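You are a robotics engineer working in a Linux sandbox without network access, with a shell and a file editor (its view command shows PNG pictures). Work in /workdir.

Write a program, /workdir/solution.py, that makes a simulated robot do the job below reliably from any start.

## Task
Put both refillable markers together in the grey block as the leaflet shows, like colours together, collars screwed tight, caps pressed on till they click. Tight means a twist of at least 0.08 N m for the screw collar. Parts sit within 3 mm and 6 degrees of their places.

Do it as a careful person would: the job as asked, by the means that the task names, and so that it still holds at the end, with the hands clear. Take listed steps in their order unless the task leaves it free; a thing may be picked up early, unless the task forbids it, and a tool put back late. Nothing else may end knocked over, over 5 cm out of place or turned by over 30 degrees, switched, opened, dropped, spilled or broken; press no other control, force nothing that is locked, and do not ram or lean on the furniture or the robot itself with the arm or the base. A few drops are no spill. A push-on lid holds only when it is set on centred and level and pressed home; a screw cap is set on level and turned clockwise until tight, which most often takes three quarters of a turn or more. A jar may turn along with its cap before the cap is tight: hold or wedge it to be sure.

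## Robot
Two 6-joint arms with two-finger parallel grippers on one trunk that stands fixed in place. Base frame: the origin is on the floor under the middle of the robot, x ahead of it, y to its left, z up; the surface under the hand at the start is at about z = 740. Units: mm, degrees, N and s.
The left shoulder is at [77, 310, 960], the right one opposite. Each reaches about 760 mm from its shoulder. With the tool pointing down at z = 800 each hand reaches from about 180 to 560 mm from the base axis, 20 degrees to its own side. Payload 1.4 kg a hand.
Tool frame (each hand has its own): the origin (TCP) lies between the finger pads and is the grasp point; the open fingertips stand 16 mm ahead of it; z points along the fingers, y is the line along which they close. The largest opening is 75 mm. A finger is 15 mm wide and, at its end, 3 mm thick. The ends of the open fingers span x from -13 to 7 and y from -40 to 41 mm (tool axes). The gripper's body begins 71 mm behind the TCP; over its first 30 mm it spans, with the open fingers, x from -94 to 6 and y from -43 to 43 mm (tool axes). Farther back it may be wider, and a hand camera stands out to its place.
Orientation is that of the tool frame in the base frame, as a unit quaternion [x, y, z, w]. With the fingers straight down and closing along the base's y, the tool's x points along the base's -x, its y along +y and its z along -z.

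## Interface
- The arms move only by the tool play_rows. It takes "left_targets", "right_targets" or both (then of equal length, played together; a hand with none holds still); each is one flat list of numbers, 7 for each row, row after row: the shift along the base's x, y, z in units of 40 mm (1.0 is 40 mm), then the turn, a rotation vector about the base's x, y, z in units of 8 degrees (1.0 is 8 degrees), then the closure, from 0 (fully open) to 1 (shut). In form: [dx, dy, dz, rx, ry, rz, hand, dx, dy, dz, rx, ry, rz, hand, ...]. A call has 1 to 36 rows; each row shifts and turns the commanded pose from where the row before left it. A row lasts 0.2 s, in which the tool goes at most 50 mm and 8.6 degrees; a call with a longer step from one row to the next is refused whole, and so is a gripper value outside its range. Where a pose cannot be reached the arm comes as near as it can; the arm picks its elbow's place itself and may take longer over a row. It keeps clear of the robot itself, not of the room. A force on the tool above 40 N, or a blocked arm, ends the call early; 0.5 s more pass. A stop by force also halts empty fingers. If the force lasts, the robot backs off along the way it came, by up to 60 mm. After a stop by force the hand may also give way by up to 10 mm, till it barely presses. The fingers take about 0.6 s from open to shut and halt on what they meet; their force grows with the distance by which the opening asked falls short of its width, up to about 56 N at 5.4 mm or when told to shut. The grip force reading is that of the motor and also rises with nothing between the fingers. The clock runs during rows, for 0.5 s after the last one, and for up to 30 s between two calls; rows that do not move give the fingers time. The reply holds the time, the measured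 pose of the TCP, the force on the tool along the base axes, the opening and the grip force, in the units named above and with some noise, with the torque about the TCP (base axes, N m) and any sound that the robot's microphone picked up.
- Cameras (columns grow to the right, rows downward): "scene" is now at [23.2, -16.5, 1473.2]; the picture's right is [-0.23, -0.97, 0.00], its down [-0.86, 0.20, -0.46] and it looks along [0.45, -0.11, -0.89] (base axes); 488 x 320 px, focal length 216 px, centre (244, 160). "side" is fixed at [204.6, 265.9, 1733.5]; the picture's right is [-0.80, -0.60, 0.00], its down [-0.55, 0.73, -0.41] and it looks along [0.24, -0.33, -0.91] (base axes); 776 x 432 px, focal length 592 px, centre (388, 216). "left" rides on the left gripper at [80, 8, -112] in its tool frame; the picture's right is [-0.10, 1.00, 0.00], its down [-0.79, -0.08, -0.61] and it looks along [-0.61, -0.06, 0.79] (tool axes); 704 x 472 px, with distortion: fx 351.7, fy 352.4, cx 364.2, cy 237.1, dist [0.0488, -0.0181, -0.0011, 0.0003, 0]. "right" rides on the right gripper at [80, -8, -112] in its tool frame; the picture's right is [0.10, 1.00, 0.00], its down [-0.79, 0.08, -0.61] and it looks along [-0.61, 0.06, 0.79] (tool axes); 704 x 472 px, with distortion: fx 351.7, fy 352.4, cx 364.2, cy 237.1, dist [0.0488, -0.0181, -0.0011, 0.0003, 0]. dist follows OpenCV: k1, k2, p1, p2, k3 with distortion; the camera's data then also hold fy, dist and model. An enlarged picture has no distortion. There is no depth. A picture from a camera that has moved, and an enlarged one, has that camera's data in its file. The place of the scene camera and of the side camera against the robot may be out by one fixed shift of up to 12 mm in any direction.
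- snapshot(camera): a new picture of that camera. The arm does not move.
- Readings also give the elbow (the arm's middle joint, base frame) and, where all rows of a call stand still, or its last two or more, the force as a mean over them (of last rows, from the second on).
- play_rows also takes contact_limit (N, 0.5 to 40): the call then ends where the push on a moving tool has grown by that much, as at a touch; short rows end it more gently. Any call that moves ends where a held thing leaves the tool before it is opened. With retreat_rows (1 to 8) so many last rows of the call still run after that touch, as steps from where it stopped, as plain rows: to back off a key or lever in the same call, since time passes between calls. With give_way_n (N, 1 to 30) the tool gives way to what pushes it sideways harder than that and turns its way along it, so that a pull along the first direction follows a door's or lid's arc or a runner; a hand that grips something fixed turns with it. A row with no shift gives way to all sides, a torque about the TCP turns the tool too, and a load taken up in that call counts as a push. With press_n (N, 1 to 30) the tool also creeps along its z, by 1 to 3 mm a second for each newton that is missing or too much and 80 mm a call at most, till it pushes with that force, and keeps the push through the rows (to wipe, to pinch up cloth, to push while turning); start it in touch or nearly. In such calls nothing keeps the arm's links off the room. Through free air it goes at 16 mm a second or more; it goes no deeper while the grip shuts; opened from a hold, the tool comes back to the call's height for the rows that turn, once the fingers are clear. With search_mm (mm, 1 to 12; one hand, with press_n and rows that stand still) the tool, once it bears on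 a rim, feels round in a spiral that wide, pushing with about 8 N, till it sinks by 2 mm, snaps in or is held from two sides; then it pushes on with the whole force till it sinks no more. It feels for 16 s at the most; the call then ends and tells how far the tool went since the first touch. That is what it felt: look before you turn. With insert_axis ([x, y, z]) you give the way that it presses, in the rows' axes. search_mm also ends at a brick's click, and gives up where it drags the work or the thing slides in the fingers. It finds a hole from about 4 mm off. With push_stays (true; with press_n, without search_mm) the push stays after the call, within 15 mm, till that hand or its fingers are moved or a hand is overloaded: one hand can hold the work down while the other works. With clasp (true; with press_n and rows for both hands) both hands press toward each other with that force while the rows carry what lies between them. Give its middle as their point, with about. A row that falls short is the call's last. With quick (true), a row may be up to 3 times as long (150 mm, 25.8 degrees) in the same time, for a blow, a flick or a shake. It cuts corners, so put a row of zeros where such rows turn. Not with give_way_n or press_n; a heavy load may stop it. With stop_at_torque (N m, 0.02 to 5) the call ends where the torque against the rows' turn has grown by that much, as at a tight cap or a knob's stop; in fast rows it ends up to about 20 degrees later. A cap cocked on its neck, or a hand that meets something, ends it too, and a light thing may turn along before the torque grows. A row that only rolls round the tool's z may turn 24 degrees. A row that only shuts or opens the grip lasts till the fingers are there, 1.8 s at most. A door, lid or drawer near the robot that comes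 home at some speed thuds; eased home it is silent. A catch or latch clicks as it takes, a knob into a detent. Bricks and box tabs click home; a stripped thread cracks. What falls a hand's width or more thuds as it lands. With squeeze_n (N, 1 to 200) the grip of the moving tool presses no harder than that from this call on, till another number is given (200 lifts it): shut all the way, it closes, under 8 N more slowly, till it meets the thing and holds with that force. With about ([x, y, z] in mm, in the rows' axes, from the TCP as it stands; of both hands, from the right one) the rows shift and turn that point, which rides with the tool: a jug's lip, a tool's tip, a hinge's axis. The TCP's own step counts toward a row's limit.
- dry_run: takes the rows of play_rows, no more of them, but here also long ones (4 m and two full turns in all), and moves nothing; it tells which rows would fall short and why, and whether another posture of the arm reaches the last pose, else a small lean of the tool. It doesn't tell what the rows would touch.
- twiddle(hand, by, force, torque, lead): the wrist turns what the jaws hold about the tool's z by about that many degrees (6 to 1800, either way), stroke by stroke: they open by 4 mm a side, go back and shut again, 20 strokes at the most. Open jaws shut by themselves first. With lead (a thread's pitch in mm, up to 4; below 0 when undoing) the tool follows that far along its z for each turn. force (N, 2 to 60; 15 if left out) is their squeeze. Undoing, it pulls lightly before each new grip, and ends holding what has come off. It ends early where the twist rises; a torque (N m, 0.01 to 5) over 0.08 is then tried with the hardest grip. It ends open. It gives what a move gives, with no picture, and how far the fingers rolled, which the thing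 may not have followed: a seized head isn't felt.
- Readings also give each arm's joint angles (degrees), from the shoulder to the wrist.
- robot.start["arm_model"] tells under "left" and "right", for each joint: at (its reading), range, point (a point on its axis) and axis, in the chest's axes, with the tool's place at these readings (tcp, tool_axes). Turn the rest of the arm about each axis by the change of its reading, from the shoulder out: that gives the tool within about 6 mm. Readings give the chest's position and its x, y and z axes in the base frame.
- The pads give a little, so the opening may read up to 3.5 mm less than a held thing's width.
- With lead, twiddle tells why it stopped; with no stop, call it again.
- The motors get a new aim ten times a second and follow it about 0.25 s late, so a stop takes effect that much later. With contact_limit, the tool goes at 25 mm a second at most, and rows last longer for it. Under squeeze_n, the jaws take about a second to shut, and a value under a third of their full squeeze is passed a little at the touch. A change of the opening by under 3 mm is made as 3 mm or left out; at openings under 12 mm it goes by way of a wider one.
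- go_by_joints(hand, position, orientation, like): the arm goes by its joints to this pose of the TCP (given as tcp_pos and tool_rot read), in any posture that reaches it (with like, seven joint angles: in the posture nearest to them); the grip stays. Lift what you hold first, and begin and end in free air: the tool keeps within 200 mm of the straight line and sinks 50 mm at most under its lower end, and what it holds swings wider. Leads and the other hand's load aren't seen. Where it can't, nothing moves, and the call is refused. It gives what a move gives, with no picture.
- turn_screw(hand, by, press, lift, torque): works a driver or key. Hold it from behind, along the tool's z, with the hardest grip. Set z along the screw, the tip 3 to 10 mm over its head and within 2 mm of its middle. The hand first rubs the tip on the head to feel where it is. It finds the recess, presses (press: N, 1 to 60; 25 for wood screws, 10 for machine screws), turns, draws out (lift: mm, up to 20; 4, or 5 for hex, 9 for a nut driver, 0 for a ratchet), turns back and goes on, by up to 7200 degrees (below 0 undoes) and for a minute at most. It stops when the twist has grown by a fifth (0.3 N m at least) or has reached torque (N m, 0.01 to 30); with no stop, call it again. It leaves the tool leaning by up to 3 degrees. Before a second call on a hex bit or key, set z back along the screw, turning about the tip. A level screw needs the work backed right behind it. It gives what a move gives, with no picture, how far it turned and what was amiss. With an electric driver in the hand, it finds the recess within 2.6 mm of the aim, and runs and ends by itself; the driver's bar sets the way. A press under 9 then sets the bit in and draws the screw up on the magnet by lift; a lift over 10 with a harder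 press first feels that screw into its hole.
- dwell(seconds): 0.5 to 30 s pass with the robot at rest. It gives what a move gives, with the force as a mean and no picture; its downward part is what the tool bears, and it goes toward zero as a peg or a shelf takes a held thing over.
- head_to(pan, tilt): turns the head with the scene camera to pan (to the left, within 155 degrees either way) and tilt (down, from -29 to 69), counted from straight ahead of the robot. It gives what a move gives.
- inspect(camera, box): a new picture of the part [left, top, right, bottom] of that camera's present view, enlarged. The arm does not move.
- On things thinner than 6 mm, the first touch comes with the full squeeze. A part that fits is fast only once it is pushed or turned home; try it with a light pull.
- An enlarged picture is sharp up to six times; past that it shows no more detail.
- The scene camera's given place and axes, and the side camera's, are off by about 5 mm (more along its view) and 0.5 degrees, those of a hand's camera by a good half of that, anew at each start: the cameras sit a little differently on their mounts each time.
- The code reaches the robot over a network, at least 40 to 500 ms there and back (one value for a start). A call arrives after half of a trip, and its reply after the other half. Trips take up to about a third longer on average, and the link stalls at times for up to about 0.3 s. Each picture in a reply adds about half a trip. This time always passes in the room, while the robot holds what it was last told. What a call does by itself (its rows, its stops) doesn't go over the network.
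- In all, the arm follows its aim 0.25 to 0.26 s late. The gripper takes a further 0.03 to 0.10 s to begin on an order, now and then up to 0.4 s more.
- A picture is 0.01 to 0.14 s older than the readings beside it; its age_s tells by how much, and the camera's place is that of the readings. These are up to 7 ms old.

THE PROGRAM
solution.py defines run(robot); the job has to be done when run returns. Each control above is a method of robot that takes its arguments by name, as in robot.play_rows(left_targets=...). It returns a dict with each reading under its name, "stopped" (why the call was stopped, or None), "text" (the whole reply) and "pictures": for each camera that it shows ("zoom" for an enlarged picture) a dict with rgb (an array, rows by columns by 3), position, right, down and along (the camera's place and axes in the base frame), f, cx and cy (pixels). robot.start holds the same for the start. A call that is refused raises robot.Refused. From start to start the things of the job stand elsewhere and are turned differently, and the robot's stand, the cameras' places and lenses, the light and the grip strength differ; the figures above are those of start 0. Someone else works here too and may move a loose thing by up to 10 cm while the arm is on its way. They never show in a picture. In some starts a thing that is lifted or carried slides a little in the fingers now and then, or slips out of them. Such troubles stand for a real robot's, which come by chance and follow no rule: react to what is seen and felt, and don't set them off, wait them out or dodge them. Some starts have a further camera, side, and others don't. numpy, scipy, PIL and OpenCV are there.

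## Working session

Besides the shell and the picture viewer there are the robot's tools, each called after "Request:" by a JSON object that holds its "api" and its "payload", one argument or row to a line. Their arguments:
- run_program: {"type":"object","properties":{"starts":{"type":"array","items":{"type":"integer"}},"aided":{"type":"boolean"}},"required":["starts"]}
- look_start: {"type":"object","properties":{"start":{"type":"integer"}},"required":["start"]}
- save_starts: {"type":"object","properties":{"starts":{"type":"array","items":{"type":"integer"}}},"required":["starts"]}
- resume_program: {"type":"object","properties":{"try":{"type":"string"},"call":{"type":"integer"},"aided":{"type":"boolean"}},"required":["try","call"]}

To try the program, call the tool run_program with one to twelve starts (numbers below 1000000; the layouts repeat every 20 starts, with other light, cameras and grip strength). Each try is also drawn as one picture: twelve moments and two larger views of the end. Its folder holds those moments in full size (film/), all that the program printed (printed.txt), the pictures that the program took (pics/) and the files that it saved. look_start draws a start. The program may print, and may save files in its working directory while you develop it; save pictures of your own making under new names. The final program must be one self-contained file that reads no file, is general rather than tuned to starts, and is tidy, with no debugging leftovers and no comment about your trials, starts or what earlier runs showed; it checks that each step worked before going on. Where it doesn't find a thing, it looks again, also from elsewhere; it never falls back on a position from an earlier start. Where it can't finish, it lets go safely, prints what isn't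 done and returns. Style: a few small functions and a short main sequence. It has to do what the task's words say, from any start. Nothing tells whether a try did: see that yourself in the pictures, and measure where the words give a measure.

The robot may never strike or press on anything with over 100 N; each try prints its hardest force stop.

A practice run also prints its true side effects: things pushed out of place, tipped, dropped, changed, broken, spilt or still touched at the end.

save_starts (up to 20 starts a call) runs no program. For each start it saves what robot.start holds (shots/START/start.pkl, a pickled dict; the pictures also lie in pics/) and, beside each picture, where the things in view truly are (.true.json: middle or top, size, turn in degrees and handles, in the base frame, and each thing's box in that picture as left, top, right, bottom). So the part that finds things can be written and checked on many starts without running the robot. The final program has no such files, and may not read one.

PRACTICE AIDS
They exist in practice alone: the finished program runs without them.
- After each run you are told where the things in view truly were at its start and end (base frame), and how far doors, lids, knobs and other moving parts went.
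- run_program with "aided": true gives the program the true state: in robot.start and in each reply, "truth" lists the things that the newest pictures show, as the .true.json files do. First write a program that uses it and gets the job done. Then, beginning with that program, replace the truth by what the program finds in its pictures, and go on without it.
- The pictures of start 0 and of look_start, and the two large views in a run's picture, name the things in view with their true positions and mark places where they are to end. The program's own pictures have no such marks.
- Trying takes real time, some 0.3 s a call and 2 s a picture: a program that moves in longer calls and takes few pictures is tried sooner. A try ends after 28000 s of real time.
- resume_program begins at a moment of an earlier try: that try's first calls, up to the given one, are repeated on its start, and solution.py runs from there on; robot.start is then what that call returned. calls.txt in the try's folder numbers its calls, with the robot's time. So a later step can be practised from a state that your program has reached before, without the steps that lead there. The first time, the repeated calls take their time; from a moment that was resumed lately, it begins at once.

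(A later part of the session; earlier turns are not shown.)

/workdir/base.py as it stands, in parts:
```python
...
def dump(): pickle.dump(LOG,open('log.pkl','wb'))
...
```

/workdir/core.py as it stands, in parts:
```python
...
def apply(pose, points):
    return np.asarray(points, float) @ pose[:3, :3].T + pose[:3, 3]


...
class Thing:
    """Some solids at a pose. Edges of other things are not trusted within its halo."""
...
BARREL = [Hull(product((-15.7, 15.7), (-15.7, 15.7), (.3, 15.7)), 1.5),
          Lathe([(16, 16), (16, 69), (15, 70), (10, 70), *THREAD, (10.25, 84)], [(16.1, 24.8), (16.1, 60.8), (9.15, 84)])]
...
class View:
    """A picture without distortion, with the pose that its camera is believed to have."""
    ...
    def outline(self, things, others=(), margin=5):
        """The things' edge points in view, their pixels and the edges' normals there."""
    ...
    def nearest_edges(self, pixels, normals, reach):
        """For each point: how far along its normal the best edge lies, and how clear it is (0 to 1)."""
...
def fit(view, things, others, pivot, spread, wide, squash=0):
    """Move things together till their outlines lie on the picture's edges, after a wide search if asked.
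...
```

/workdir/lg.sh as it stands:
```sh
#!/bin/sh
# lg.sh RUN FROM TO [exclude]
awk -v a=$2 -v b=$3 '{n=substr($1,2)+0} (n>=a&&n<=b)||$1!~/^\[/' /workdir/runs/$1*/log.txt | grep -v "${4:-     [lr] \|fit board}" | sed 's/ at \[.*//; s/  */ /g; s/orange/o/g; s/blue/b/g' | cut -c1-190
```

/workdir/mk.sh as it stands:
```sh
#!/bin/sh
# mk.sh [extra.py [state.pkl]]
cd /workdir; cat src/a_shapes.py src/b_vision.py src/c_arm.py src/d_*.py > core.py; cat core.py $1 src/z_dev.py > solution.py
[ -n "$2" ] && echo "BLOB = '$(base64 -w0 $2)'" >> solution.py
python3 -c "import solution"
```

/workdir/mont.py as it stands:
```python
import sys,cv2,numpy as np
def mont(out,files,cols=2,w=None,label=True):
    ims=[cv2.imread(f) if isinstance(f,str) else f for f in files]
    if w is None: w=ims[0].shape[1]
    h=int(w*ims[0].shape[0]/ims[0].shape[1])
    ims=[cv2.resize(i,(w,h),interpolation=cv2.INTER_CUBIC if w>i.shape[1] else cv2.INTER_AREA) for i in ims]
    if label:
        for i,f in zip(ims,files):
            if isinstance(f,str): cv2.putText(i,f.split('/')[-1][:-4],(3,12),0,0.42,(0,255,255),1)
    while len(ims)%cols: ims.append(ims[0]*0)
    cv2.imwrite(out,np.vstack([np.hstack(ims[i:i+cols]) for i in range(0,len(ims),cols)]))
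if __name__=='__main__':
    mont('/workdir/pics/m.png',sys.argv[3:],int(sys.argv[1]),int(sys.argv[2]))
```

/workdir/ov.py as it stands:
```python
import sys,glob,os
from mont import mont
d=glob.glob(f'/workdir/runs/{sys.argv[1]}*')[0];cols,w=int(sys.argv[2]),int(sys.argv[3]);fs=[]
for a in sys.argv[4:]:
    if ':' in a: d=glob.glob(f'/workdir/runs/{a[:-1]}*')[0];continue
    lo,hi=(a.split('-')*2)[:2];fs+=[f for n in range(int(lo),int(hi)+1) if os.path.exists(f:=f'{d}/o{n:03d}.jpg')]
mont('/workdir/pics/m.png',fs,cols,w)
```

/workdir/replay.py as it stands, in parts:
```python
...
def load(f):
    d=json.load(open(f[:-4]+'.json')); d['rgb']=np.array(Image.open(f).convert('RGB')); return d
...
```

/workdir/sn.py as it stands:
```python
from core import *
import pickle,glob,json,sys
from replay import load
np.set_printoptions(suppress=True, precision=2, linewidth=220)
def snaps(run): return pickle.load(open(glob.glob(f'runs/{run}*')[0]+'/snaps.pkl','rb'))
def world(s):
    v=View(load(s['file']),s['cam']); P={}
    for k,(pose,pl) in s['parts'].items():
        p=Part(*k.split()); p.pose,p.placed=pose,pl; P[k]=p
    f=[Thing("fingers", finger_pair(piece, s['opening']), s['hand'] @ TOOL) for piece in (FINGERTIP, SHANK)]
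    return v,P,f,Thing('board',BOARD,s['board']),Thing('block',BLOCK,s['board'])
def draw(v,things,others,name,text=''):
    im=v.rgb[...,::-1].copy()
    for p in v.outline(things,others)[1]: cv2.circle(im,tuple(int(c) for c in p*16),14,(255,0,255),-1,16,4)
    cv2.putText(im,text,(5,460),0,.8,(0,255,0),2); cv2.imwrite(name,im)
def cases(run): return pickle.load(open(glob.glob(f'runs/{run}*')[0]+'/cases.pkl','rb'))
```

```bash
cd /workdir && grep -n "stroke\|joint . *collar\|joint [a-z]* collar\|does not" runs/025_start122/log.txt | sed 's/stopped in row \([0-9]*\).*one/STOP\1/; s/  */ /g' | cut -d: -f2- | cut -c1-120 | head -70
```

```text
[343] joint orange collar [ -0.3 -0.8 114.34 -0.06 0.14 -9.28]
[346] joint orange collar [-0.8 1.07 98.63 0.15 0.2 -9.15]
[348] joint orange collar [-1.52 -0.63 97.45 0.05 0.02 -9.05]
[350] joint orange collar [ 0.24 -0.07 99.04 0.11 -0.03 -9.07]
[352] joint orange collar [ 0.23 -1.06 94.47 -0.27 -0.18 -9.09]
[354] joint orange collar [-0.8 -0.6 82.39 -0.13 0.03 -9.12]
[356] joint orange collar [-0.28 0.27 79.15 0.05 0. -9.11]
[358] joint orange collar [-0. 0.02 79.1 0.08 0. 0. ]
[361] joint orange collar [-0.02 0.03 79.6 -0. 0.05 -0. ]
[364] joint orange collar [-0.03 0.02 79.09 0.01 0.06 -0. ]
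[367] stroke None -65.14 [ 0. -0.02 0.07] [-6.2 1.9 0.5] [ 0.72 0.42 -1.53 0.19 -0.25 -37.28]
[369] joint orange collar [-0.05 0.01 79.17 -0.01 0.1 0. ]
[372] stroke None -65.37 [0.08 0. 0.08] [-5.3 2. 0.6] [ -0.16 0.55 -1.14 0.03 -0.12 -37.56]
[374] joint orange collar [-0.06 0.03 78.54 0.02 0.1 -0. ]
[377] stroke None -65.31 [ 0.07 -0.06 0.08] [-7. 2.5 0.7] [ 0.65 0.99 -1.54 -0.16 0.19 -37.52]
[379] joint orange collar [-0.05 0.05 78.49 0.07 0.07 -0. ]
[382] stroke None -65.35 [0.08 0.02 0.02] [ 2.8 -1.4 1.9] [ 1.52 1.76 -1.37 0.25 0.33 -37.55]
[384] joint orange collar [-0.06 0.06 77.84 0.06 0.11 -0. ]
[387] stroke None -65.39 [ 0.07 -0.03 0.1 ] [-6.8 2.1 0.4] [ 1.43 0.41 -0.89 -0.03 -0.36 -37.75]
[389] joint orange collar [-0.06 0.07 77.54 0.07 0.12 -0. ]
[392] stroke None -65.40 [ 0.05 -0.03 0.05] [-7. 2. 1.2] [ 1.31 -0.39 -1.15 -0.36 -0.17 -37.84]
[394] joint orange collar [-0.05 0.09 77.32 0.11 0.08 -0. ]
[397] stroke None -65.52 [ 0.03 -0.02 0.09] [-4.1 1.6 0.2] [ 1.71 -0.84 -1.41 -0.04 -0.51 -37.94]
[399] joint orange collar [-0.04 0.11 76.89 0.14 0.06 -0. ]
[402] stroke None -65.34 [ 0. -0.01 0.09] [ 2.1 -1.9 1.3] [ 1.85 -0.88 -0.34 -0.24 -0.58 -37.82]
[404] joint orange collar [-0.03 0.12 76.44 0.16 0.03 -0. ]
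[407] stroke None -65.45 [-0.01 -0.03 0.08] [-7.4 2.4 0.2] [ 2.4 -0.36 -1.58 -0.09 -0.12 -37.93]
[409] joint orange collar [-0.01 0.12 76.17 0.18 -0.01 -0. ]
[412] stroke None -65.33 [-0.04 -0.03 0.05] [-7.4 2.2 0.4] [ 1.99 -0.85 -1.04 -0.31 -0.41 -37.82]
[414] joint orange collar [-0. 0.11 75.83 0.15 -0.02 -0. ]
[417] stroke None -65.35 [ 0. -0.04 0.07] [-4.1 1. 0.4] [ 1.65 -0.1 -0.69 -0.37 -0.66 -37.85]
[419] joint orange collar [ 0.01 0.09 75.17 0.1 -0.02 -0. ]
[422] stroke None -65.61 [ 0. -0.06 0.06] [-6.1 1.4 1.1] [ 2.64 -1.36 0.74 -0.64 -0.51 -38.1 ]
[424] joint orange collar [ 0.01 0.09 75.06 0.1 -0.02 -0. ]
[427] stroke None -65.64 [-0.06 -0.05 0.06] [-5.7 1.6 1.6] [ 1.92 0.28 -1.99 -0.39 -0.57 -38.11]
[429] joint orange collar [ 0.02 0.09 74.59 0.12 -0.06 -0. ]
[432] stroke None -65.59 [ 0.03 -0.02 0.03] [ 0.5 -0.7 1.5] [ 2.55 0.83 -0.08 -0.22 -0.35 -37.97]
[434] joint orange collar [ 0.03 0.08 74.14 0.09 -0.04 -0. ]
[437] stroke STOP10 -27.46 [-0.01 0.01 -0.03] [ 2.4 -1.2 1.8] [ 2.77 -1.29 -0.25 -1.02 -0.25 0.05]
[439] joint orange collar [ 0.03 0.08 70.17 0.08 -0.04 -0. ]
[442] stroke STOP4 2.67 [-0.09 -0.02 -0.04] [-4.8 3.4 0.6] [ 1.92 1.47 -1.02 -0.02 -0.29 30.41]
[444] joint orange collar [ 0.03 0.09 70.43 0.07 -0.06 -0. ]
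[461] joint blue collar [ -0.93 1.98 127.04 0.09 -0.38 9.33]
[464] joint blue collar [ 0.28 -0.22 102.04 -0.03 -0.12 8.78]
[466] joint blue collar [-0.35 -0.19 98.06 -0.11 -0.04 8.88]
[468] joint blue collar [ 0.67 0.33 93.55 -0.17 0. 8.88]
[470] joint blue collar [-0.78 -0.81 80.1 0.14 -0.06 8.82]
[472] joint blue collar [-0.23 -0.29 79.28 0.1 0.08 8.82]
[474] joint blue collar [ 0.01 -0. 79.35 -0. -0.03 -0. ]
[477] joint blue collar [ 0.01 -0.01 79.33 -0.04 -0.01 -0. ]
[480] joint blue collar [ 0. -0.02 79.52 -0.05 -0.02 0. ]
[483] stroke None -9.15 [-0.01 0.02 0.05] [-4.4 -3.1 1.3] [ -0.38 -0.06 -2.22 -0.07 -0.28 -37.43]
[485] joint blue collar [-0. -0.03 78.71 -0.08 -0.01 -0. ]
[488] stroke None -8.94 [-0.04 -0.09 0. ] [-6.3 -4.6 2.4] [ 1.63 -0.24 -1.44 -0.03 -0.73 -37.3 ]
[490] joint blue collar [-0.01 -0.02 78.35 -0.06 -0.02 -0. ]
[493] stroke None -9.09 [ 0.01 -0.02 0.04] [-6.3 -4.9 1.4] [ 1.38 0.08 -1.54 -0.12 -0.66 -37.43]
[495] joint blue collar [-0.01 -0.03 77.72 -0.09 -0.02 -0. ]
[498] stroke None -9.13 [ 0.02 -0.01 0.03] [-4.8 -4. 0.5] [ 1.26 0.11 -2.81 0.12 -0.61 -37.49]
[500] joint blue collar [-0.02 -0.04 76.99 -0.09 0.01 -0. ]
[503] stroke None -9.26 [-0.02 0.01 0.05] [-0.1 0. 0. ] [ 1.35 0.79 -2.16 0.02 -0.48 -37.62]
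[505] joint blue collar [-0.03 -0.03 76.4 -0.08 0.01 -0. ]
[508] stroke None -9.09 [ 0. -0.03 0.06] [-3.4 -3.4 -0.2] [ 1.12 0.09 -2.72 0.23 -0.55 -37.48]
[510] joint blue collar [-0.02 -0.02 76.51 -0.06 -0. -0. ]
[513] stroke None -9.19 [ 0.02 -0.02 0.04] [-4.2 -2.3 0.7] [ 0.71 0.43 -2.55 0.24 -0.43 -37.57]
[515] joint blue collar [-0.03 -0.03 75.69 -0.07 0.02 -0. ]
[518] stroke None -9.24 [-0.04 0.12 0.06] [6.7 3.3 1.1] [ 1.31 0.32 -2.14 0.25 -0.92 -37.66]
[520] joint blue collar [-0.05 -0.03 75.19 -0.06 0.05 -0. ]
[523] stroke None -9.35 [ 0.02 -0.04 0.07] [-6.5 -4.9 0. ] [ 1.64 0.34 -2.01 0.26 -0.8 -37.79]
[525] joint blue collar [-0.04 -0.02 74.79 -0.04 0.04 -0. ]
[528] stroke None -9.47 [0. 0.05 0.08] [6.5 2.7 1.5] [ 1.76 -0.16 -1.65 0.38 -1.14 -37.92]
```

```bash
cd /workdir && python3 ov.py 025_start122 2 704 369 404 434 439; ./lg.sh 025_start122 369 440 | grep "barrel+" | cut -c1-90
```

```text
[369] fit o_barrel+ q 0.82 d [ 0.42 0.35 0.22 0.02 -0.02 -0. ]
[369] far o_barrel+ q 0.88 d [-0.04 1.5 1.2 0.05 0.08 0. ]
[374] fit o_barrel+ q 0.87 d [-0.26 0.33 -0.21 0.01 -0.01 -0. ]
[379] fit o_barrel+ q 0.82 d [-0.57 0.04 -0.01 -0. 0.04 -0. ]
[379] far o_barrel+ q 0.88 d [-0.59 0.08 1.31 0.03 0.06 0. ]
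[384] fit o_barrel+ q 0.80 d [ 1.18 1.2 -0.38 -0. 0. -0. ]
[384] far o_barrel+ q 0.87 d [ 1.02 1.77 1.02 -0.05 0.06 0. ]
[389] fit o_barrel+ q 0.84 d [ 0.17 0.73 -0.18 0.01 -0.01 0. ]
[389] far o_barrel+ q 0.90 d [-0.03 1.29 1.53 -0.01 0.05 0. ]
[394] fit o_barrel+ q 0.79 d [-0.52 0.09 -0.08 -0. 0.03 -0. ]
[394] far o_barrel+ q 0.87 d [-0.51 0.05 1.88 0.02 0.03 -0. ]
[399] fit o_barrel+ q 0.83 d [-0.03 0.57 -0.22 -0.01 0.02 -0. ]
[399] far o_barrel+ q 0.89 d [-0.08 0.71 1.99 -0.01 0.05 -0. ]
[404] fit o_barrel+ q 0.84 d [-0.02 -0.02 -0.26 -0.01 0.03 -0. ]
[404] far o_barrel+ q 0.91 d [ 0.12 -0.33 2.01 0.03 0.04 0. ]
[409] fit o_barrel+ q 0.83 d [ 0.24 -0.01 -0.15 -0.01 0.02 -0. ]
[409] far o_barrel+ q 0.90 d [ 0.39 -0.34 2.46 -0.02 -0. 0. ]
[414] fit o_barrel+ q 0.81 d [ 0.08 0.13 -0.19 -0.02 0.02 -0. ]
[414] far o_barrel+ q 0.88 d [ 0.2 -0.11 2.67 -0.08 -0.02 0. ]
[419] fit o_barrel+ q 0.83 d [-0.18 -0.02 -0.39 -0.04 0.05 -0. ]
[419] far o_barrel+ q 0.88 d [-0.04 -0.32 2.45 -0.1 0.03 0. ]
[424] fit o_barrel+ q 0.85 d [-0.02 -0.23 -0.05 -0.01 0.04 -0. ]
[424] far o_barrel+ q 0.89 d [ 0.18 -0.69 3.19 0.01 0.02 0. ]
[429] fit o_barrel+ q 0.84 d [-0.67 -0.59 -0.26 -0.03 0.04 -0. ]
[429] far o_barrel+ q 0.84 d [-0.6 -0.81 -1.81 0.01 0.06 -0. ]
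[434] fit o_barrel+ q 0.83 d [ 0.91 0.73 -0.23 -0.02 0.04 -0. ]
[434] far o_barrel+ q 0.89 d [ 1.02 0.55 3.33 -0.06 0.04 0. ]
[439] fit o_barrel+ q 0.66 d [-0.98 -1.76 -0.32 -0.04 -0. 0. ]
[439] far o_barrel+ q 0.90 d [ 0.67 -2.92 2.52 0.19 0.05 -0. ]
```

View /workdir/pics/m.png

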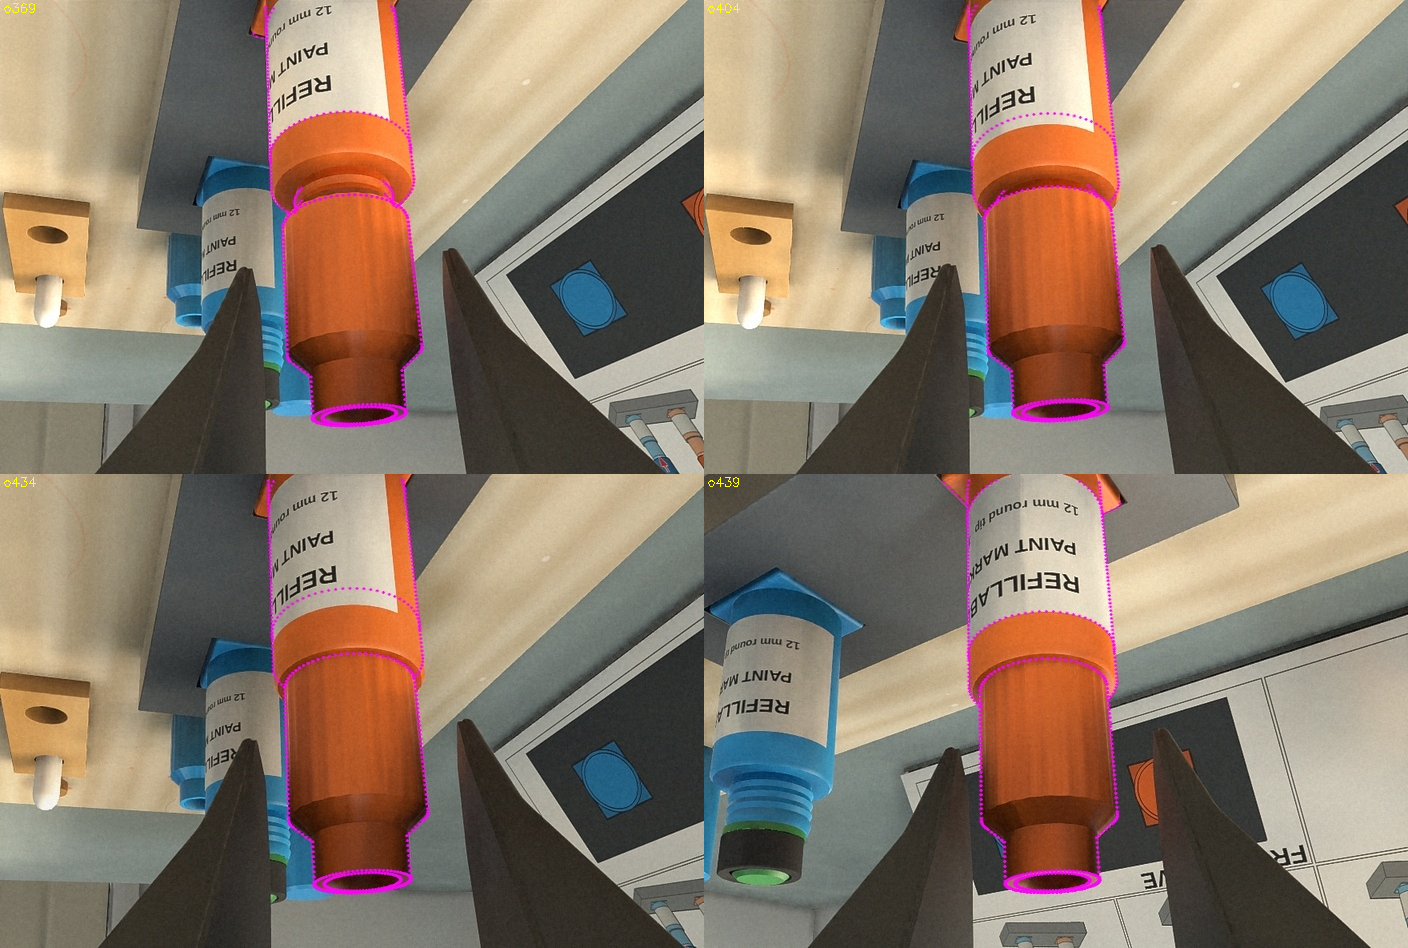

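```bash
cd /workdir && ./mk.sh && cat > t29.py <<'EOF'
from sn import *
C=[c for c in cases('025_start122') if c['by']=='see_joint' and len(c['things'])>1 and 358<=c['n']<=409]
for c in C:
    v=View(load(c['file']),c['cam'])
    def lab(P):
        t=Thing(BARREL,P); pts,px,n=v.outline([t],c['others']+c['things'][1:]); z=apply(inv(P),pts)[:,2]
        o,cl=v.nearest_edges(px,n,14); out=[]
        for sel in (abs(z-60.8)<.01,abs(z-24.8)<.01,z<15.9,z>68.9): out.append(f"{sel.sum()}:{np.median(o[sel]) if sel.any() else 0:.1f}")
        return ' '.join(out)+f' N{len(px)}'
    q,P=fit(v,c['things'],c['others'],c['pivot'],np.divide(c['spread'],4),False)
    print(c['n'],lab(c['things'][0].pose),'->',lab(P[0]),round(q,2), len(v.outline(c['things'],c['others']+c['things'])[0]))
EOF
python3 t29.py
```

```text
358 37:3.0 17:-1.0 12:2.4 54:-0.6 N225 -> 37:0.4 18:0.1 11:-0.3 48:-0.0 N221 0.91 535
361 37:-1.1 14:-1.0 3:-3.0 52:-0.6 N208 -> 37:-0.2 13:-1.1 3:-1.5 54:-0.6 N209 0.84 518
364 37:-1.7 17:1.9 1:5.1 54:-2.6 N215 -> 37:0.1 16:-0.0 0:0.0 60:-0.2 N218 0.93 525
369 37:0.4 14:1.0 3:-3.2 52:-0.2 N208 -> 37:0.1 14:-0.7 3:-2.8 53:-0.7 N209 0.82 518
374 37:-0.9 15:-1.2 3:-3.0 52:-0.4 N210 -> 37:1.1 14:-0.3 3:-1.4 56:-0.9 N212 0.87 520
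379 37:2.5 14:-0.4 3:1.3 48:-0.2 N205 -> 37:4.3 14:0.4 3:1.2 50:-0.2 N207 0.82 515
384 37:0.7 14:5.1 3:-5.4 48:0.5 N204 -> 37:3.2 12:0.3 2:0.0 54:-0.9 N204 0.8 514
389 37:1.7 14:1.0 2:-1.7 40:-1.7 N196 -> 37:4.4 13:0.3 2:1.0 47:-0.8 N200 0.84 504
394 37:4.9 14:0.7 2:2.8 38:-0.6 N193 -> 37:6.5 14:0.5 2:3.2 41:-1.3 N195 0.79 503
399 37:5.1 14:0.4 2:1.4 34:-1.4 N188 -> 37:7.3 12:0.5 2:3.6 41:-1.0 N192 0.83 496
404 37:7.5 14:0.9 2:4.3 32:-1.2 N186 -> 37:8.0 13:1.1 0:0.0 32:-0.8 N183 0.84 494
409 37:-0.7 14:1.8 0:0.0 30:-1.3 N184 -> 37:-0.5 14:1.1 0:0.0 30:-0.7 N184 0.83 492
```

```bash
cd /workdir && cat > t30.py <<'EOF'
from sn import *
out=[]
for run in sys.argv[2:]:
    for i,c in enumerate(cases(run)):
        if c['by'] not in('see_joint','see_held','reach_for'): continue
        v=View(load(c['file']),c['cam'])
        a=fit(v,c['things'],c['others'],c['pivot'],np.divide(c['spread'],4),False,*c['args'])
        b=fit(v,c['things'],c['others'],c['pivot'],c['spread'],True,*c['args'])
        out.append((run,i,c['n'],c['by'],[t.name.split()[-1] for t in c['things']],a,b,c['pivot'],c['things'][0].pose))
pickle.dump(out,open(sys.argv[1],'wb'))
EOF
export OMP_NUM_THREADS=1 OPENBLAS_NUM_THREADS=1; time (python3 t30.py n1.pkl 025_start109 025_start121 025_start124 & python3 t30.py n2.pkl 025_start122 025_start123 025_start125; wait)
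cat > t31.py <<'EOF'
from sn import *
import collections
R=pickle.load(open('n1.pkl','rb'))+pickle.load(open('n2.pkl','rb'))
G=collections.defaultdict(list)
for run,i,n,by,names,a,b,pv,p0 in R:
    d=norm((a[1][0]@inv(p0)@pv-b[1][0]@inv(p0)@pv)[:3,3])
    G[by,names[0],names[-1]].append((a[0],b[0],d))
for k,v in sorted(G.items()):
    v=np.array(v); e=v[:,1]-v[:,0]; big=v[:,2]>1.2
    print(k,len(v),'q',np.percentile(v[:,:2].max(1),[1,10,50]).round(2),'differ',big.sum(),'far worse',(big&(e<-.03)).sum(),'same',(big&(abs(e)<=.03)).sum(),'bit better',(big&(e>.03)&(e<.1)).sum(),'better',(big&(e>=.1)).sum(), 'skipped',(big&(e>.03)&(v[:,0]>=.85)).sum())
EOF
python3 t31.py
```

```text
('reach_for', 'ball', 'thing') 36 q [0.77 0.8  0.84] differ 4 far worse 3 same 0 bit better 0 better 1 skipped 0
('reach_for', 'barrel', 'barrel') 32 q [0.86 0.88 0.9 ] differ 0 far worse 0 same 0 bit better 0 better 0 skipped 0
('reach_for', 'cap', 'cap') 22 q [0.91 0.93 0.97] differ 1 far worse 0 same 0 bit better 0 better 1 skipped 0
('reach_for', 'collar', 'collar') 27 q [0.91 0.92 0.97] differ 0 far worse 0 same 0 bit better 0 better 0 skipped 0
('reach_for', 'nib', 'nib') 42 q [0.76 0.95 0.98] differ 5 far worse 1 same 3 bit better 0 better 1 skipped 0
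('reach_for', 'ring', 'ring') 35 q [0.37 0.93 0.97] differ 1 far worse 0 same 0 bit better 0 better 1 skipped 0
('reach_for', 'valve', 'valve') 31 q [0.86 0.92 0.95] differ 0 far worse 0 same 0 bit better 0 better 0 skipped 0
('see_held', 'barrel', 'barrel') 92 q [0.85 0.86 0.91] differ 0 far worse 0 same 0 bit better 0 better 0 skipped 0
('see_held', 'cap', 'cap') 114 q [0.92 0.96 0.98] differ 0 far worse 0 same 0 bit better 0 better 0 skipped 0
('see_held', 'collar', 'collar') 95 q [0.78 0.81 0.86] differ 0 far worse 0 same 0 bit better 0 better 0 skipped 0
('see_held', 'nib', 'nib') 96 q [0.44 0.85 0.98] differ 24 far worse 21 same 0 bit better 1 better 2 skipped 0
('see_held', 'ring', 'ring') 84 q [0.72 0.9  0.98] differ 4 far worse 2 same 0 bit better 0 better 2 skipped 0
('see_held', 'valve', 'valve') 102 q [0.7  0.75 0.91] differ 4 far worse 4 same 0 bit better 0 better 0 skipped 0
('see_joint', 'barrel', 'ball') 90 q [0.82 0.83 0.87] differ 0 far worse 0 same 0 bit better 0 better 0 skipped 0
('see_joint', 'barrel', 'barrel') 61 q [0.82 0.85 0.91] differ 0 far worse 0 same 0 bit better 0 better 0 skipped 0
('see_joint', 'barrel', 'cap') 20 q [0.86 0.88 0.9 ] differ 0 far worse 0 same 0 bit better 0 better 0 skipped 0
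('see_joint', 'barrel', 'collar') 524 q [0.82 0.86 0.9 ] differ 295 far worse 0 same 1 bit better 275 better 19 skipped 56
('see_joint', 'barrel', 'nib') 119 q [0.78 0.81 0.89] differ 4 far worse 2 same 1 bit better 0 better 1 skipped 0
('see_joint', 'barrel', 'ring') 95 q [0.71 0.78 0.84] differ 6 far worse 5 same 0 bit better 1 better 0 skipped 0
('see_joint', 'barrel', 'valve') 84 q [0.69 0.78 0.87] differ 1 far worse 1 same 0 bit better 0 better 0 skipped 0
('see_joint', 'cap', 'cap') 20 q [0.9  0.92 0.95] differ 0 far worse 0 same 0 bit better 0 better 0 skipped 0
('see_joint', 'collar', 'collar') 443 q [0.8  0.84 0.88] differ 0 far worse 0 same 0 bit better 0 better 0 skipped 0
('see_joint', 'nib', 'nib') 15 q [0.49 0.61 0.91] differ 4 far worse 3 same 0 bit better 0 better 1 skipped 0
('see_joint', 'ring', 'ring') 12 q [0.75 0.85 0.9 ] differ 0 far worse 0 same 0 bit better 0 better 0 skipped 0
('see_joint', 'valve', 'valve') 12 q [0.83 0.94 0.95] differ 0 far worse 0 same 0 bit better 0 better 0 skipped 0
real	6m53.045s
user	12m53.018s
sys	0m19.329s
```

```bash
cd /workdir && cat > t32.py <<'EOF'
from sn import *
R=pickle.load(open('n1.pkl','rb'))+pickle.load(open('n2.pkl','rb'))
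for run,i,n,by,names,a,b,pv,p0 in R:
    d=norm((a[1][0]@inv(p0)@pv-b[1][0]@inv(p0)@pv)[:3,3])
    if (names[-1]!='collar' and d>1.2 and b[0]-a[0]>.03) or max(a[0],b[0])<.7: print(run[-3:],n,by,names[0],names[-1],round(a[0],2),round(b[0],2),round(d,1))
EOF
python3 t32.py; ./lg.sh 025_start109 910 950 | grep -v learn | cut -c1-110
```

```text
109 261 see_held ring ring 0.19 0.94 2.0
109 912 reach_for nib nib 0.25 1.0 4.9
109 949 see_joint nib nib 0.48 0.45 2.0
109 962 see_joint nib nib 0.58 0.74 3.2
109 964 see_joint nib nib 0.63 0.66 0.0
109 965 see_joint nib nib 0.56 0.58 0.0
121 289 see_joint barrel valve 0.68 0.69 0.3
121 753 reach_for cap cap 0.14 0.91 3.1
124 127 reach_for ball thing 0.26 0.82 1.4
124 307 see_joint barrel valve 0.7 0.69 0.3
124 609 see_held nib nib 0.29 0.37 3.5
124 614 see_held nib nib 0.37 0.45 0.9
124 619 see_held nib nib 0.48 0.45 0.6
124 624 see_held nib nib 0.45 0.37 0.2
122 1176 see_held nib nib 0.62 0.96 3.9
122 1194 see_held nib nib 0.66 0.88 10.4
122 1229 see_joint barrel nib 0.56 0.8 1.4
123 214 see_held valve valve 0.69 0.33 5.7
123 292 reach_for ring ring 0.05 0.15 11.8
123 491 see_joint barrel ring 0.65 0.7 0.1
125 294 see_held ring ring 0.42 0.53 3.4
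125 322 see_joint barrel ring 0.78 0.82 1.4
125 542 reach_for nib nib 0.69 0.23 11.0
[910] sight 0.97 [-1.38 -0.64 0.12 -0.08 0.07 -0.06]
[912] fit o_nib q 0.25 d [-0.26 0.27 -0.36 -0. -0.01 0. ]
[912] far o_nib q 1.00 d [-3.14 -3.06 1.74 0.03 0.08 -0. ]
[912] pick o nib [ -2.69 -4.82 -28.85]
[914] fit o_nib q 0.98 d [ 0.37 0.8 0.58 0.02 -0. -0. ]
[914] pick o nib [-0.38 0.5 0.22]
[915] grip o nib 8.4 43.8
[915] TROUBLE the o nib was not caught properly
[915] saved
[919] saved
[920] survey o cap 0.81 [606.82 220.93 761.9 ]
[920] survey o nib 0.57 [468.96 191.78 761.9 ]
[923] sight 0.96 [-0.43 -0.25 0.41 0.04 -0.06 -0.02]
[925] fit o_nib q 1.00 d [-0.51 -0.83 -0.01 0.01 -0. 0. ]
[925] pick o nib [ -0.81 -0.7 -30.57]
[927] fit o_nib q 0.96 d [-0.19 -0.36 0.01 0.03 -0.01 -0. ]
[927] pick o nib [-1. 0.14 -0.47]
[929] fit o_nib q 0.96 d [-0.02 -0.03 0.04 0.02 -0.01 -0. ]
[929] pick o nib [-0.69 0.63 -0.12]
[930] grip o nib 9.5 7.3
[932] fit o_nib q 0.98 d [ 0.03 0.15 0.45 0.31 -0.38 -0. ]
[932] hold [ 0.04 0.19 0.6 0.11 -0.54 25.29]
[935] far board+ q 1.00 d [ 0.16 -0.58 -0.23 0.01 -0.02 -0.08]
[935] sight 1.00 [ 2.36 2.98 -1. 0.03 -0.01 0.42]
[936] fit o_nib q 0.97 d [ 0.02 0.01 0.09 0.07 -0.34 -0. ]
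[936] hold [ 0.08 0.21 0.69 0.11 -0.9 25.29]
[936] fit o_barrel+ q 0.88 d [-1.71 -1.53 -0.2 -0.01 -0. 0. ]
[936] joint o nib [ 5.11 5.5 126.66 0.22 -0.48 -10.77]
[938] sight 1.00 [-0.88 -1.15 -0.22 0.04 0.22 -0.23]
[939] fit o_nib q 0.99 d [-0.02 -0. -0.08 0.05 0.6 -0. ]
[939] hold [ 0.02 0.21 0.61 0.29 -0.31 25.29]
[939] fit o_barrel+ q 0.94 d [ 0.11 0.33 0.02 -0.03 0.07 -0. ]
[939] joint o nib [ -1.68 -0.86 116.13 0.61 0.68 -11.87]
[941] fit o_nib q 0.96 d [ 0. -0.01 0.03 0.03 0.05 -0. ]
[941] hold [ 0.02 0.21 0.64 0.33 -0.27 25.29]
[941] fit o_barrel+ q 0.93 d [-0.26 -0.14 -0.24 -0.03 0.01 -0. ]
[941] joint o nib [ -0.47 -0.5 114.31 -0.02 0.04 -11.48]
[941] line o nib [ 0.23 0.68 0.19 0.02 -0.05 -0.31]
[943] fit o_nib q 0.97 d [-0. -0.01 -0.01 0.02 0.08 -0. ]
[943] hold [ 0.01 0.19 0.62 0.37 -0.2 25.29]
[943] fit o_barrel+ q 0.93 d [-0.31 -0.26 -0.04 -0.01 0.04 0. ]
[943] joint o nib [ 0.17 0.64 114.6 0.13 0.16 -11.9 ]
[943] line o nib [-0.41 -0.46 -0.1 -0.15 -0.14 0.07]
[945] fit o_nib q 0.98 d [ 0. -0.01 0.01 0. -0.02 -0. ]
[945] hold [ 0.02 0.19 0.64 0.37 -0.22 25.29]
[945] fit o_barrel+ q 0.88 d [ 0.06 -0.05 0.07 -0.01 0.04 0. ]
[945] joint o nib [ -0.54 0.66 108.03 0.14 0.21 -11.93]
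[947] fit o_nib q 1.00 d [ 0. 0. 0.01 0.01 -0.01 -0. ]
[947] hold [ 0.02 0.19 0.65 0.38 -0.23 25.29]
[947] fit o_barrel+ q 0.73 d [ 0.95 -0.08 0.29 -0.08 0.05 -0. ]
[947] far o_barrel+ q 0.84 d [ 1.31 -0.34 0.16 0.41 0.67 0. ]
[947] joint o nib [ 0.34 -1.04 97.12 -0.09 -0.55 -11.6 ]
[949] fit o_barrel+ q 0.81 d [-0.37 1.04 -0.59 -0.05 0.06 0. ]
[949] far o_barrel+ q 0.82 d [-0.5 1.2 -0.57 0.01 0.15 -0. ]
[949] fit o_nib q 0.48 d [-0.01 -0.01 0.03 0.02 -0.01 0. ]
[949] far o_nib q 0.45 d [-0.32 -0.27 -1.91 0.17 -0.38 -0. ]
[949] TROUBLE the o nib is not in its seat
[949] saved
```

```bash
cd /workdir && python3 ov.py 025_start109 3 500 947 949 965 025_start122: 1176 1194 025_start125: 294
```

```text
(no output)
```

View /workdir/pics/m.png

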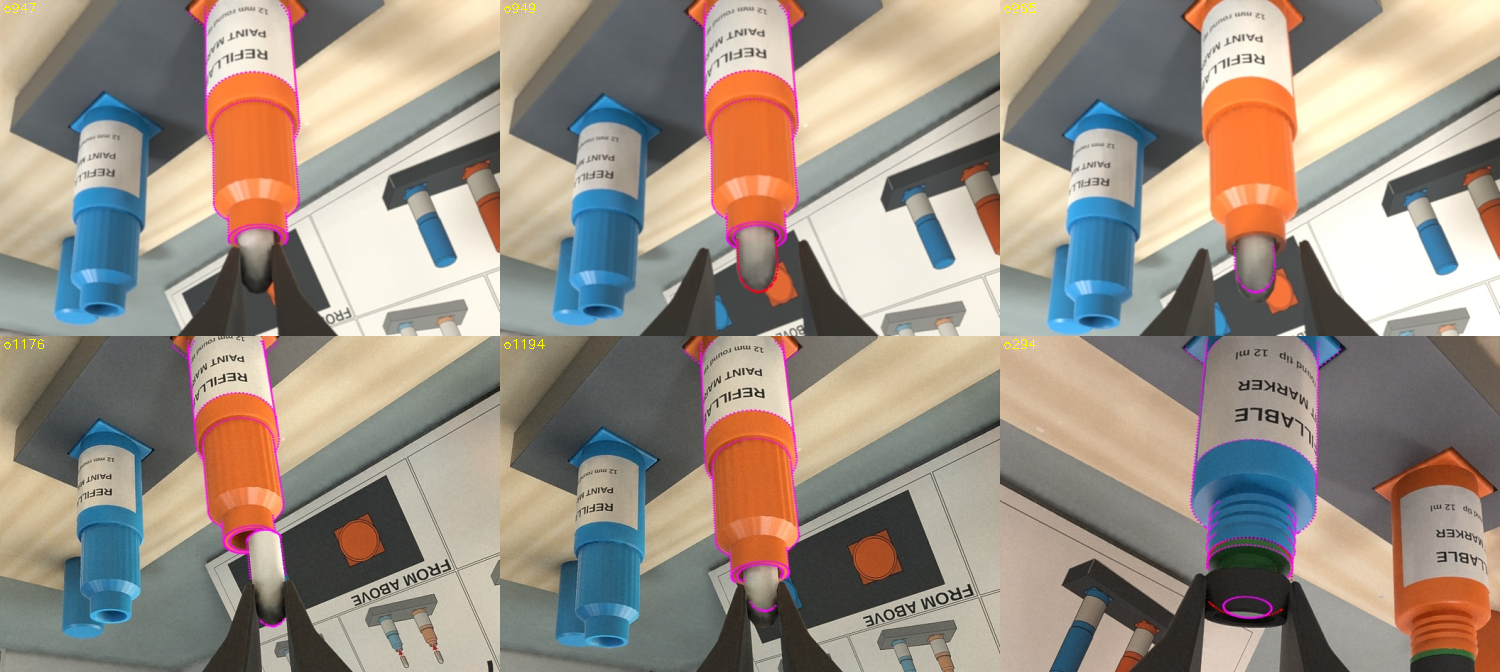

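```bash
cd /workdir && ./lg.sh 025_start122 1164 1202 | grep -v "learn\|sight\|saved" | cut -c1-80
```

```text
[1164] fit o_nib q 0.78 d [-0. 0. -0.02 -0.05 0.21 -0. ]
[1164] far o_nib q 0.87 d [-0.14 0.07 0.73 -0.19 4.37 -0. ]
[1164] hold [ 0.08 -0.2 0.23 -2.71 0.73 25.43]
[1164] fit o_barrel+ q 0.90 d [-0.91 0.3 -0.47 -0.04 0.05 0. ]
[1164] joint o nib [ -0.74 -0.06 116.42 0.31 0.31 -12.12]
[1166] fit o_nib q 0.85 d [-0. -0. 0.04 -0.03 0.18 -0. ]
[1166] far o_nib q 0.86 d [-0.15 0.08 0.83 -0.15 4.69 -0. ]
[1166] hold [ 0.07 -0.2 0.27 -2.7 0.91 25.44]
[1166] fit o_barrel+ q 0.91 d [-0.31 -0.21 0.24 -0. 0.08 0. ]
[1166] joint o nib [ -0.22 -0.03 114.42 0.39 0.05 -12.2 ]
[1166] line o nib [-0.01 0.21 0.08 -0.39 -0.01 0.15]
[1168] fit o_nib q 0.79 d [ 0.05 0.07 1.76 0.05 0.12 -0. ]
[1168] far o_nib q 0.81 d [ 0.09 0.06 1.84 0.15 -0.51 -0. ]
[1168] hold [ 0.11 -0.13 2.04 -2.63 1.02 25.44]
[1168] fit o_barrel+ q 0.90 d [-0.18 0.74 -0.28 -0.07 0.08 0. ]
[1168] joint o nib [ -0.21 -0.43 110.7 0.1 -0.18 -11.91]
[1168] rub o nib
[1170] fit o_nib q 0.78 d [ 0.01 0.02 0.32 0.03 0. -0. ]
[1170] far o_nib q 0.82 d [ 0.06 0. 0.34 0.15 -0.42 -0. ]
[1170] hold [ 0.12 -0.1 2.35 -2.6 1.01 25.44]
[1170] fit o_barrel+ q 0.91 d [ 0.59 0.12 0.19 -0.06 0.06 0. ]
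[1170] joint o nib [ -0.45 -0.33 109.04 0.07 -0.42 -11.96]
[1172] fit o_nib q 0.68 d [ 0.05 -0.03 2.48 -0.03 0.26 -0. ]
[1172] far o_nib q 0.76 d [ 0.02 -0.59 2.79 1.11 -0.19 -0. ]
[1172] hold [ 0.16 -0.13 4.83 -2.57 1.28 25.45]
[1172] fit o_barrel+ q 0.70 d [ 0.87 -0.26 0.6 -0.17 0.13 0. ]
[1172] far o_barrel+ q 0.86 d [ 1.53 -0.6 0.31 -0.03 0.79 -0. ]
[1172] joint o nib [ 0.53 -1.18 101.36 0.12 -0.25 -11.93]
[1172] rub o nib
[1174] fit o_nib q 0.68 d [-0.04 -0.07 -1.62 0.06 -0.27 -0. ]
[1174] far o_nib q 0.71 d [-0.05 -0.29 -1.57 0.27 -0.51 -0. ]
[1174] hold [ 0.12 -0.21 3.21 -2.57 1. 25.44]
[1174] fit o_barrel+ q 0.49 d [ 0.21 0.28 0.02 -0.04 0.04 -0. ]
[1174] far o_barrel+ q 0.86 d [ 0.71 -0.05 -0.44 -0.49 1.24 -0. ]
[1174] joint o nib [ 1.55 -1.66 99.59 -0.41 -1.17 -11.9 ]
[1174] rub o nib
[1174] TROUBLE the o nib caught 96.00
[1176] fit o_nib q 0.62 d [ 0.02 0.17 0.92 0.13 0.2 -0. ]
[1176] far o_nib q 0.96 d [-0.04 0.08 -2.94 0.3 0.26 -0. ]
[1176] hold [ 0.08 -0.12 0.27 -2.21 1.19 25.45]
[1176] fit o_barrel+ q 0.79 d [-1.87 -2.75 0.32 -0.11 0.12 0. ]
[1176] far o_barrel+ q 0.84 d [-1.81 -2.86 0.32 0.11 0.51 -0. ]
[1176] joint o nib [ 2.59 4.24 111.98 0.77 -0.63 -11.81]
[1176] line o nib [-3.4 -3.61 2.52 -0.7 0.71 -0.43]
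[1178] fit o_nib q 0.96 d [-0. 0.02 0.05 -0.03 0.29 -0. ]
[1178] hold [ 0.06 -0.11 0.32 -2.18 1.49 25.45]
[1178] fit o_barrel+ q 0.80 d [-0.09 0.57 -0.12 0.22 -0.13 0. ]
[1178] far o_barrel+ q 0.87 d [-0.12 0.54 -0.09 0.72 0.17 0. ]
[1178] joint o nib [ -3.76 0.22 112.38 0.23 0.68 -12.4 ]
[1178] line o nib [ 2.97 0.38 2.12 -0.3 -0.65 0.21]
[1180] fit o_nib q 0.76 d [-0. 0.01 -0.07 0.04 0.13 -0. ]
[1180] far o_nib q 0.86 d [-0.16 0.03 0.74 0.14 4.54 -0. ]
[1180] hold [ 0.05 -0.1 0.25 -2.12 1.61 25.46]
[1180] fit o_barrel+ q 0.91 d [ 0.47 1.43 -0.1 -0.05 0.08 0. ]
[1180] joint o nib [ -4.13 -0.87 112.88 -0.12 0.65 -12.31]
[1180] line o nib [ 3.35 1.46 1.62 0.05 -0.66 0.28]
[1182] fit o_nib q 0.50 d [ 0.01 0.07 0.37 0.07 -0.04 -0. ]
[1182] far o_nib q 0.86 d [-0.28 0.16 0.23 0.91 5.53 -0. ]
[1182] hold [-0.6 0.12 0.5 0.01 6.84 25.56]
[1182] fit o_barrel+ q 0.89 d [-0.3 -0.92 0.38 0.06 0.01 0. ]
[1182] joint o nib [ -4.03 2.83 113.17 3.49 4.86 -11.77]
[1182] line o nib [ 3.23 -2.23 1.33 -3.99 -4.44 -0.29]
[1184] fit o_nib q 0.68 d [ 0. 0.04 -0.06 0.07 -0.01 -0. ]
[1184] far o_nib q 1.00 d [ 0.19 -0.21 -1.05 0.86 -5.87 -0. ]
[1184] hold [-0.05 -0.03 -0.6 -0.45 0.87 25.56]
[1184] fit o_barrel+ q 0.88 d [-0.34 0.37 -0.25 -0.04 0.05 -0. ]
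[1184] joint o nib [ 0.47 -0.65 112.89 -2.35 -5.18 -12.18]
[1184] line o nib [-1.26 1.27 1.61 2.89 4.88 0.19]
[1186] fit o_nib q 0.97 d [-0.01 0.01 -0.03 0.06 0.17 -0. ]
[1186] hold [-0.07 -0.01 -0.63 -0.36 1.03 25.56]
[1186] fit o_barrel+ q 0.89 d [-0.02 0.11 -0.16 -0.05 0.04 0. ]
[1186] joint o nib [ -0.95 -0.53 115.62 -0.05 -0.03 -12.03]
[1186] line o nib [ 0.17 1.14 -1.12 0.06 0.02 0.04]
[1188] fit o_nib q 0.76 d [-0.01 -0.01 0.03 0.06 0.17 -0. ]
[1188] far o_nib q 0.85 d [-0.2 -0.02 0.98 0.35 4.76 -0. ]
[1188] hold [-0.09 -0.02 -0.59 -0.26 1.18 25.56]
[1188] fit o_barrel+ q 0.92 d [ 0.2 0.09 0.06 -0.05 0.07 0. ]
[1188] joint o nib [ -1.84 0.93 113.25 0.19 0.41 -11.98]
[1188] line o nib [ 1.05 -0.32 1.25 -0.23 -0.38 0.01]
[1190] fit o_nib q 0.97 d [ 0.01 0.01 0.02 0.18 -0.14 -0. ]
[1190] hold [-0.07 0.01 -0.58 -0.11 1.01 25.56]
[1190] fit o_barrel+ q 0.81 d [ 0.43 0.07 0.07 -0.18 0.15 0. ]
[1190] far o_barrel+ q 0.88 d [ 0.9 -0.27 -0.36 -0.05 0.77 -0. ]
[1190] joint o nib [ -0.29 -0.07 111.34 0.04 -0.41 -12. ]
[1190] rub o nib
[1192] fit o_nib q 0.76 d [ 0.05 0.02 1.95 0.03 0.13 -0. ]
[1192] far o_nib q 0.79 d [ 0.09 -0.1 2.07 0.46 -0.4 -0. ]
[1192] hold [-0.03 0.03 1.37 -0.06 1.13 25.56]
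[1192] fit o_barrel+ q 0.90 d [-0.59 0.73 -0.46 -0.15 0.08 -0. ]
[1192] joint o nib [ -0.84 0.55 109.73 0.17 -0.29 -11.93]
[1194] fit o_nib q 0.66 d [ 0.06 0. 2.77 0. 0.27 -0. ]
[1194] far o_nib q 0.88 d [-0.17 0.67 -7.63 -0.35 -0.48 0. ]
[1194] hold [-0.18 0.68 -6.26 -0.5 0.74 25.56]
[1194] fit o_barrel+ q 0.88 d [ 0.1 0.23 -0.25 -0.1 0.09 0. ]
[1194] joint o nib [ 1.9 -0.46 90.67 -0.53 -0.66 -11.97]
[1196] fit o_barrel+ q 0.90 d [-0.04 -0.29 0.23 -0.06 0.1 -0. ]
[1196] fit o_nib q 0.94 d [ 0. -0. 0.02 -0. 0. 0. ]
[1196] joint o nib [-0. -0. 97.22 -0. 0. 0. ]
[1200] survey o cap 0.90 [610.68 211.69 760.51]
```

```bash
cd /workdir && python3 - <<'EOF'
import glob,pickle,numpy as np
E=[]
for d in sorted(glob.glob('runs/02[57]*')):
    R=pickle.load(open(d+'/rows.pkl','rb')); F={'left':[],'right':[]}
    for n,h,k,r in R:
        if h in F:
            cl=k[h+'_targets'][-1]
            if abs(cl-(1-17.7/75))<1e-3: F[h].append((r[h+'_grasp_force'],r[h+'_opening']))
            elif cl<.7 or cl==.8: E.append(r[h+'_grasp_force'])
    print(d[-12:],*[f"{h[0]} f {np.min(v,0)[0]}..{np.max(v,0)[0]} op {np.min(v,0)[1]}..{np.max(v,0)[1]}" for h,v in F.items() if v])
print(np.percentile(E,[50,90,99,99.9,100]))
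EOF
grep -h " fit [a-z]*_ring \| far [a-z]*_ring " runs/025*/log.txt | awk '{print $5}' | sort -n | awk '{a[NR]=$1} END{for(i=1;i<=20;i++) printf "%s ",a[int(NR*i/20)]; print NR}'
```

```text
025_start109 l f 3.3..8.6 op 18.6..19.8 r f 1.7..5.9 op 19.4..20.1
025_start116 l f 1.5..6.0 op 17.6..19.6 r f 2.7..6.9 op 18.4..20.0
025_start121 l f 1.7..6.7 op 19.2..19.9 r f 2.0..5.5 op 19.2..19.9
025_start122 l f 1.7..6.0 op 19.4..20.0 r f 2.0..6.1 op 19.4..20.0
025_start123 l f 3.6..5.7 op 18.7..19.9 r f 4.2..6.6 op 18.8..20.0
025_start124 l f 3.7..6.0 op 18.9..20.0 r f 3.6..6.3 op 18.9..20.0
025_start125 l f 2.7..6.3 op 18.5..19.9 r f 3.6..7.1 op 18.9..19.9
025_start126 r f 2.0..6.1 op 19.5..20.2
027_start115 l f 1.8..2.7 op 19.2..19.2 r f 1.9..1.9 op 19.2..19.2
027_start118 l f 3.6..4.3 op 18.9..18.9
027_start121 l f 2.1..2.3 op 19.2..19.2 r f 2.0..2.2 op 19.2..19.2
027_start125 l f 1.9..2.3 op 19.6..19.6 r f 1.8..2.5 op 19.6..19.6
[0.1 0.1 0.2 0.2 0.2]
0.42 0.68 0.77 0.82 0.84 0.88 0.90 0.91 0.93 0.94 0.95 0.97 0.97 0.98 0.99 0.99 1.00 1.00 1.00 1.00 225
```

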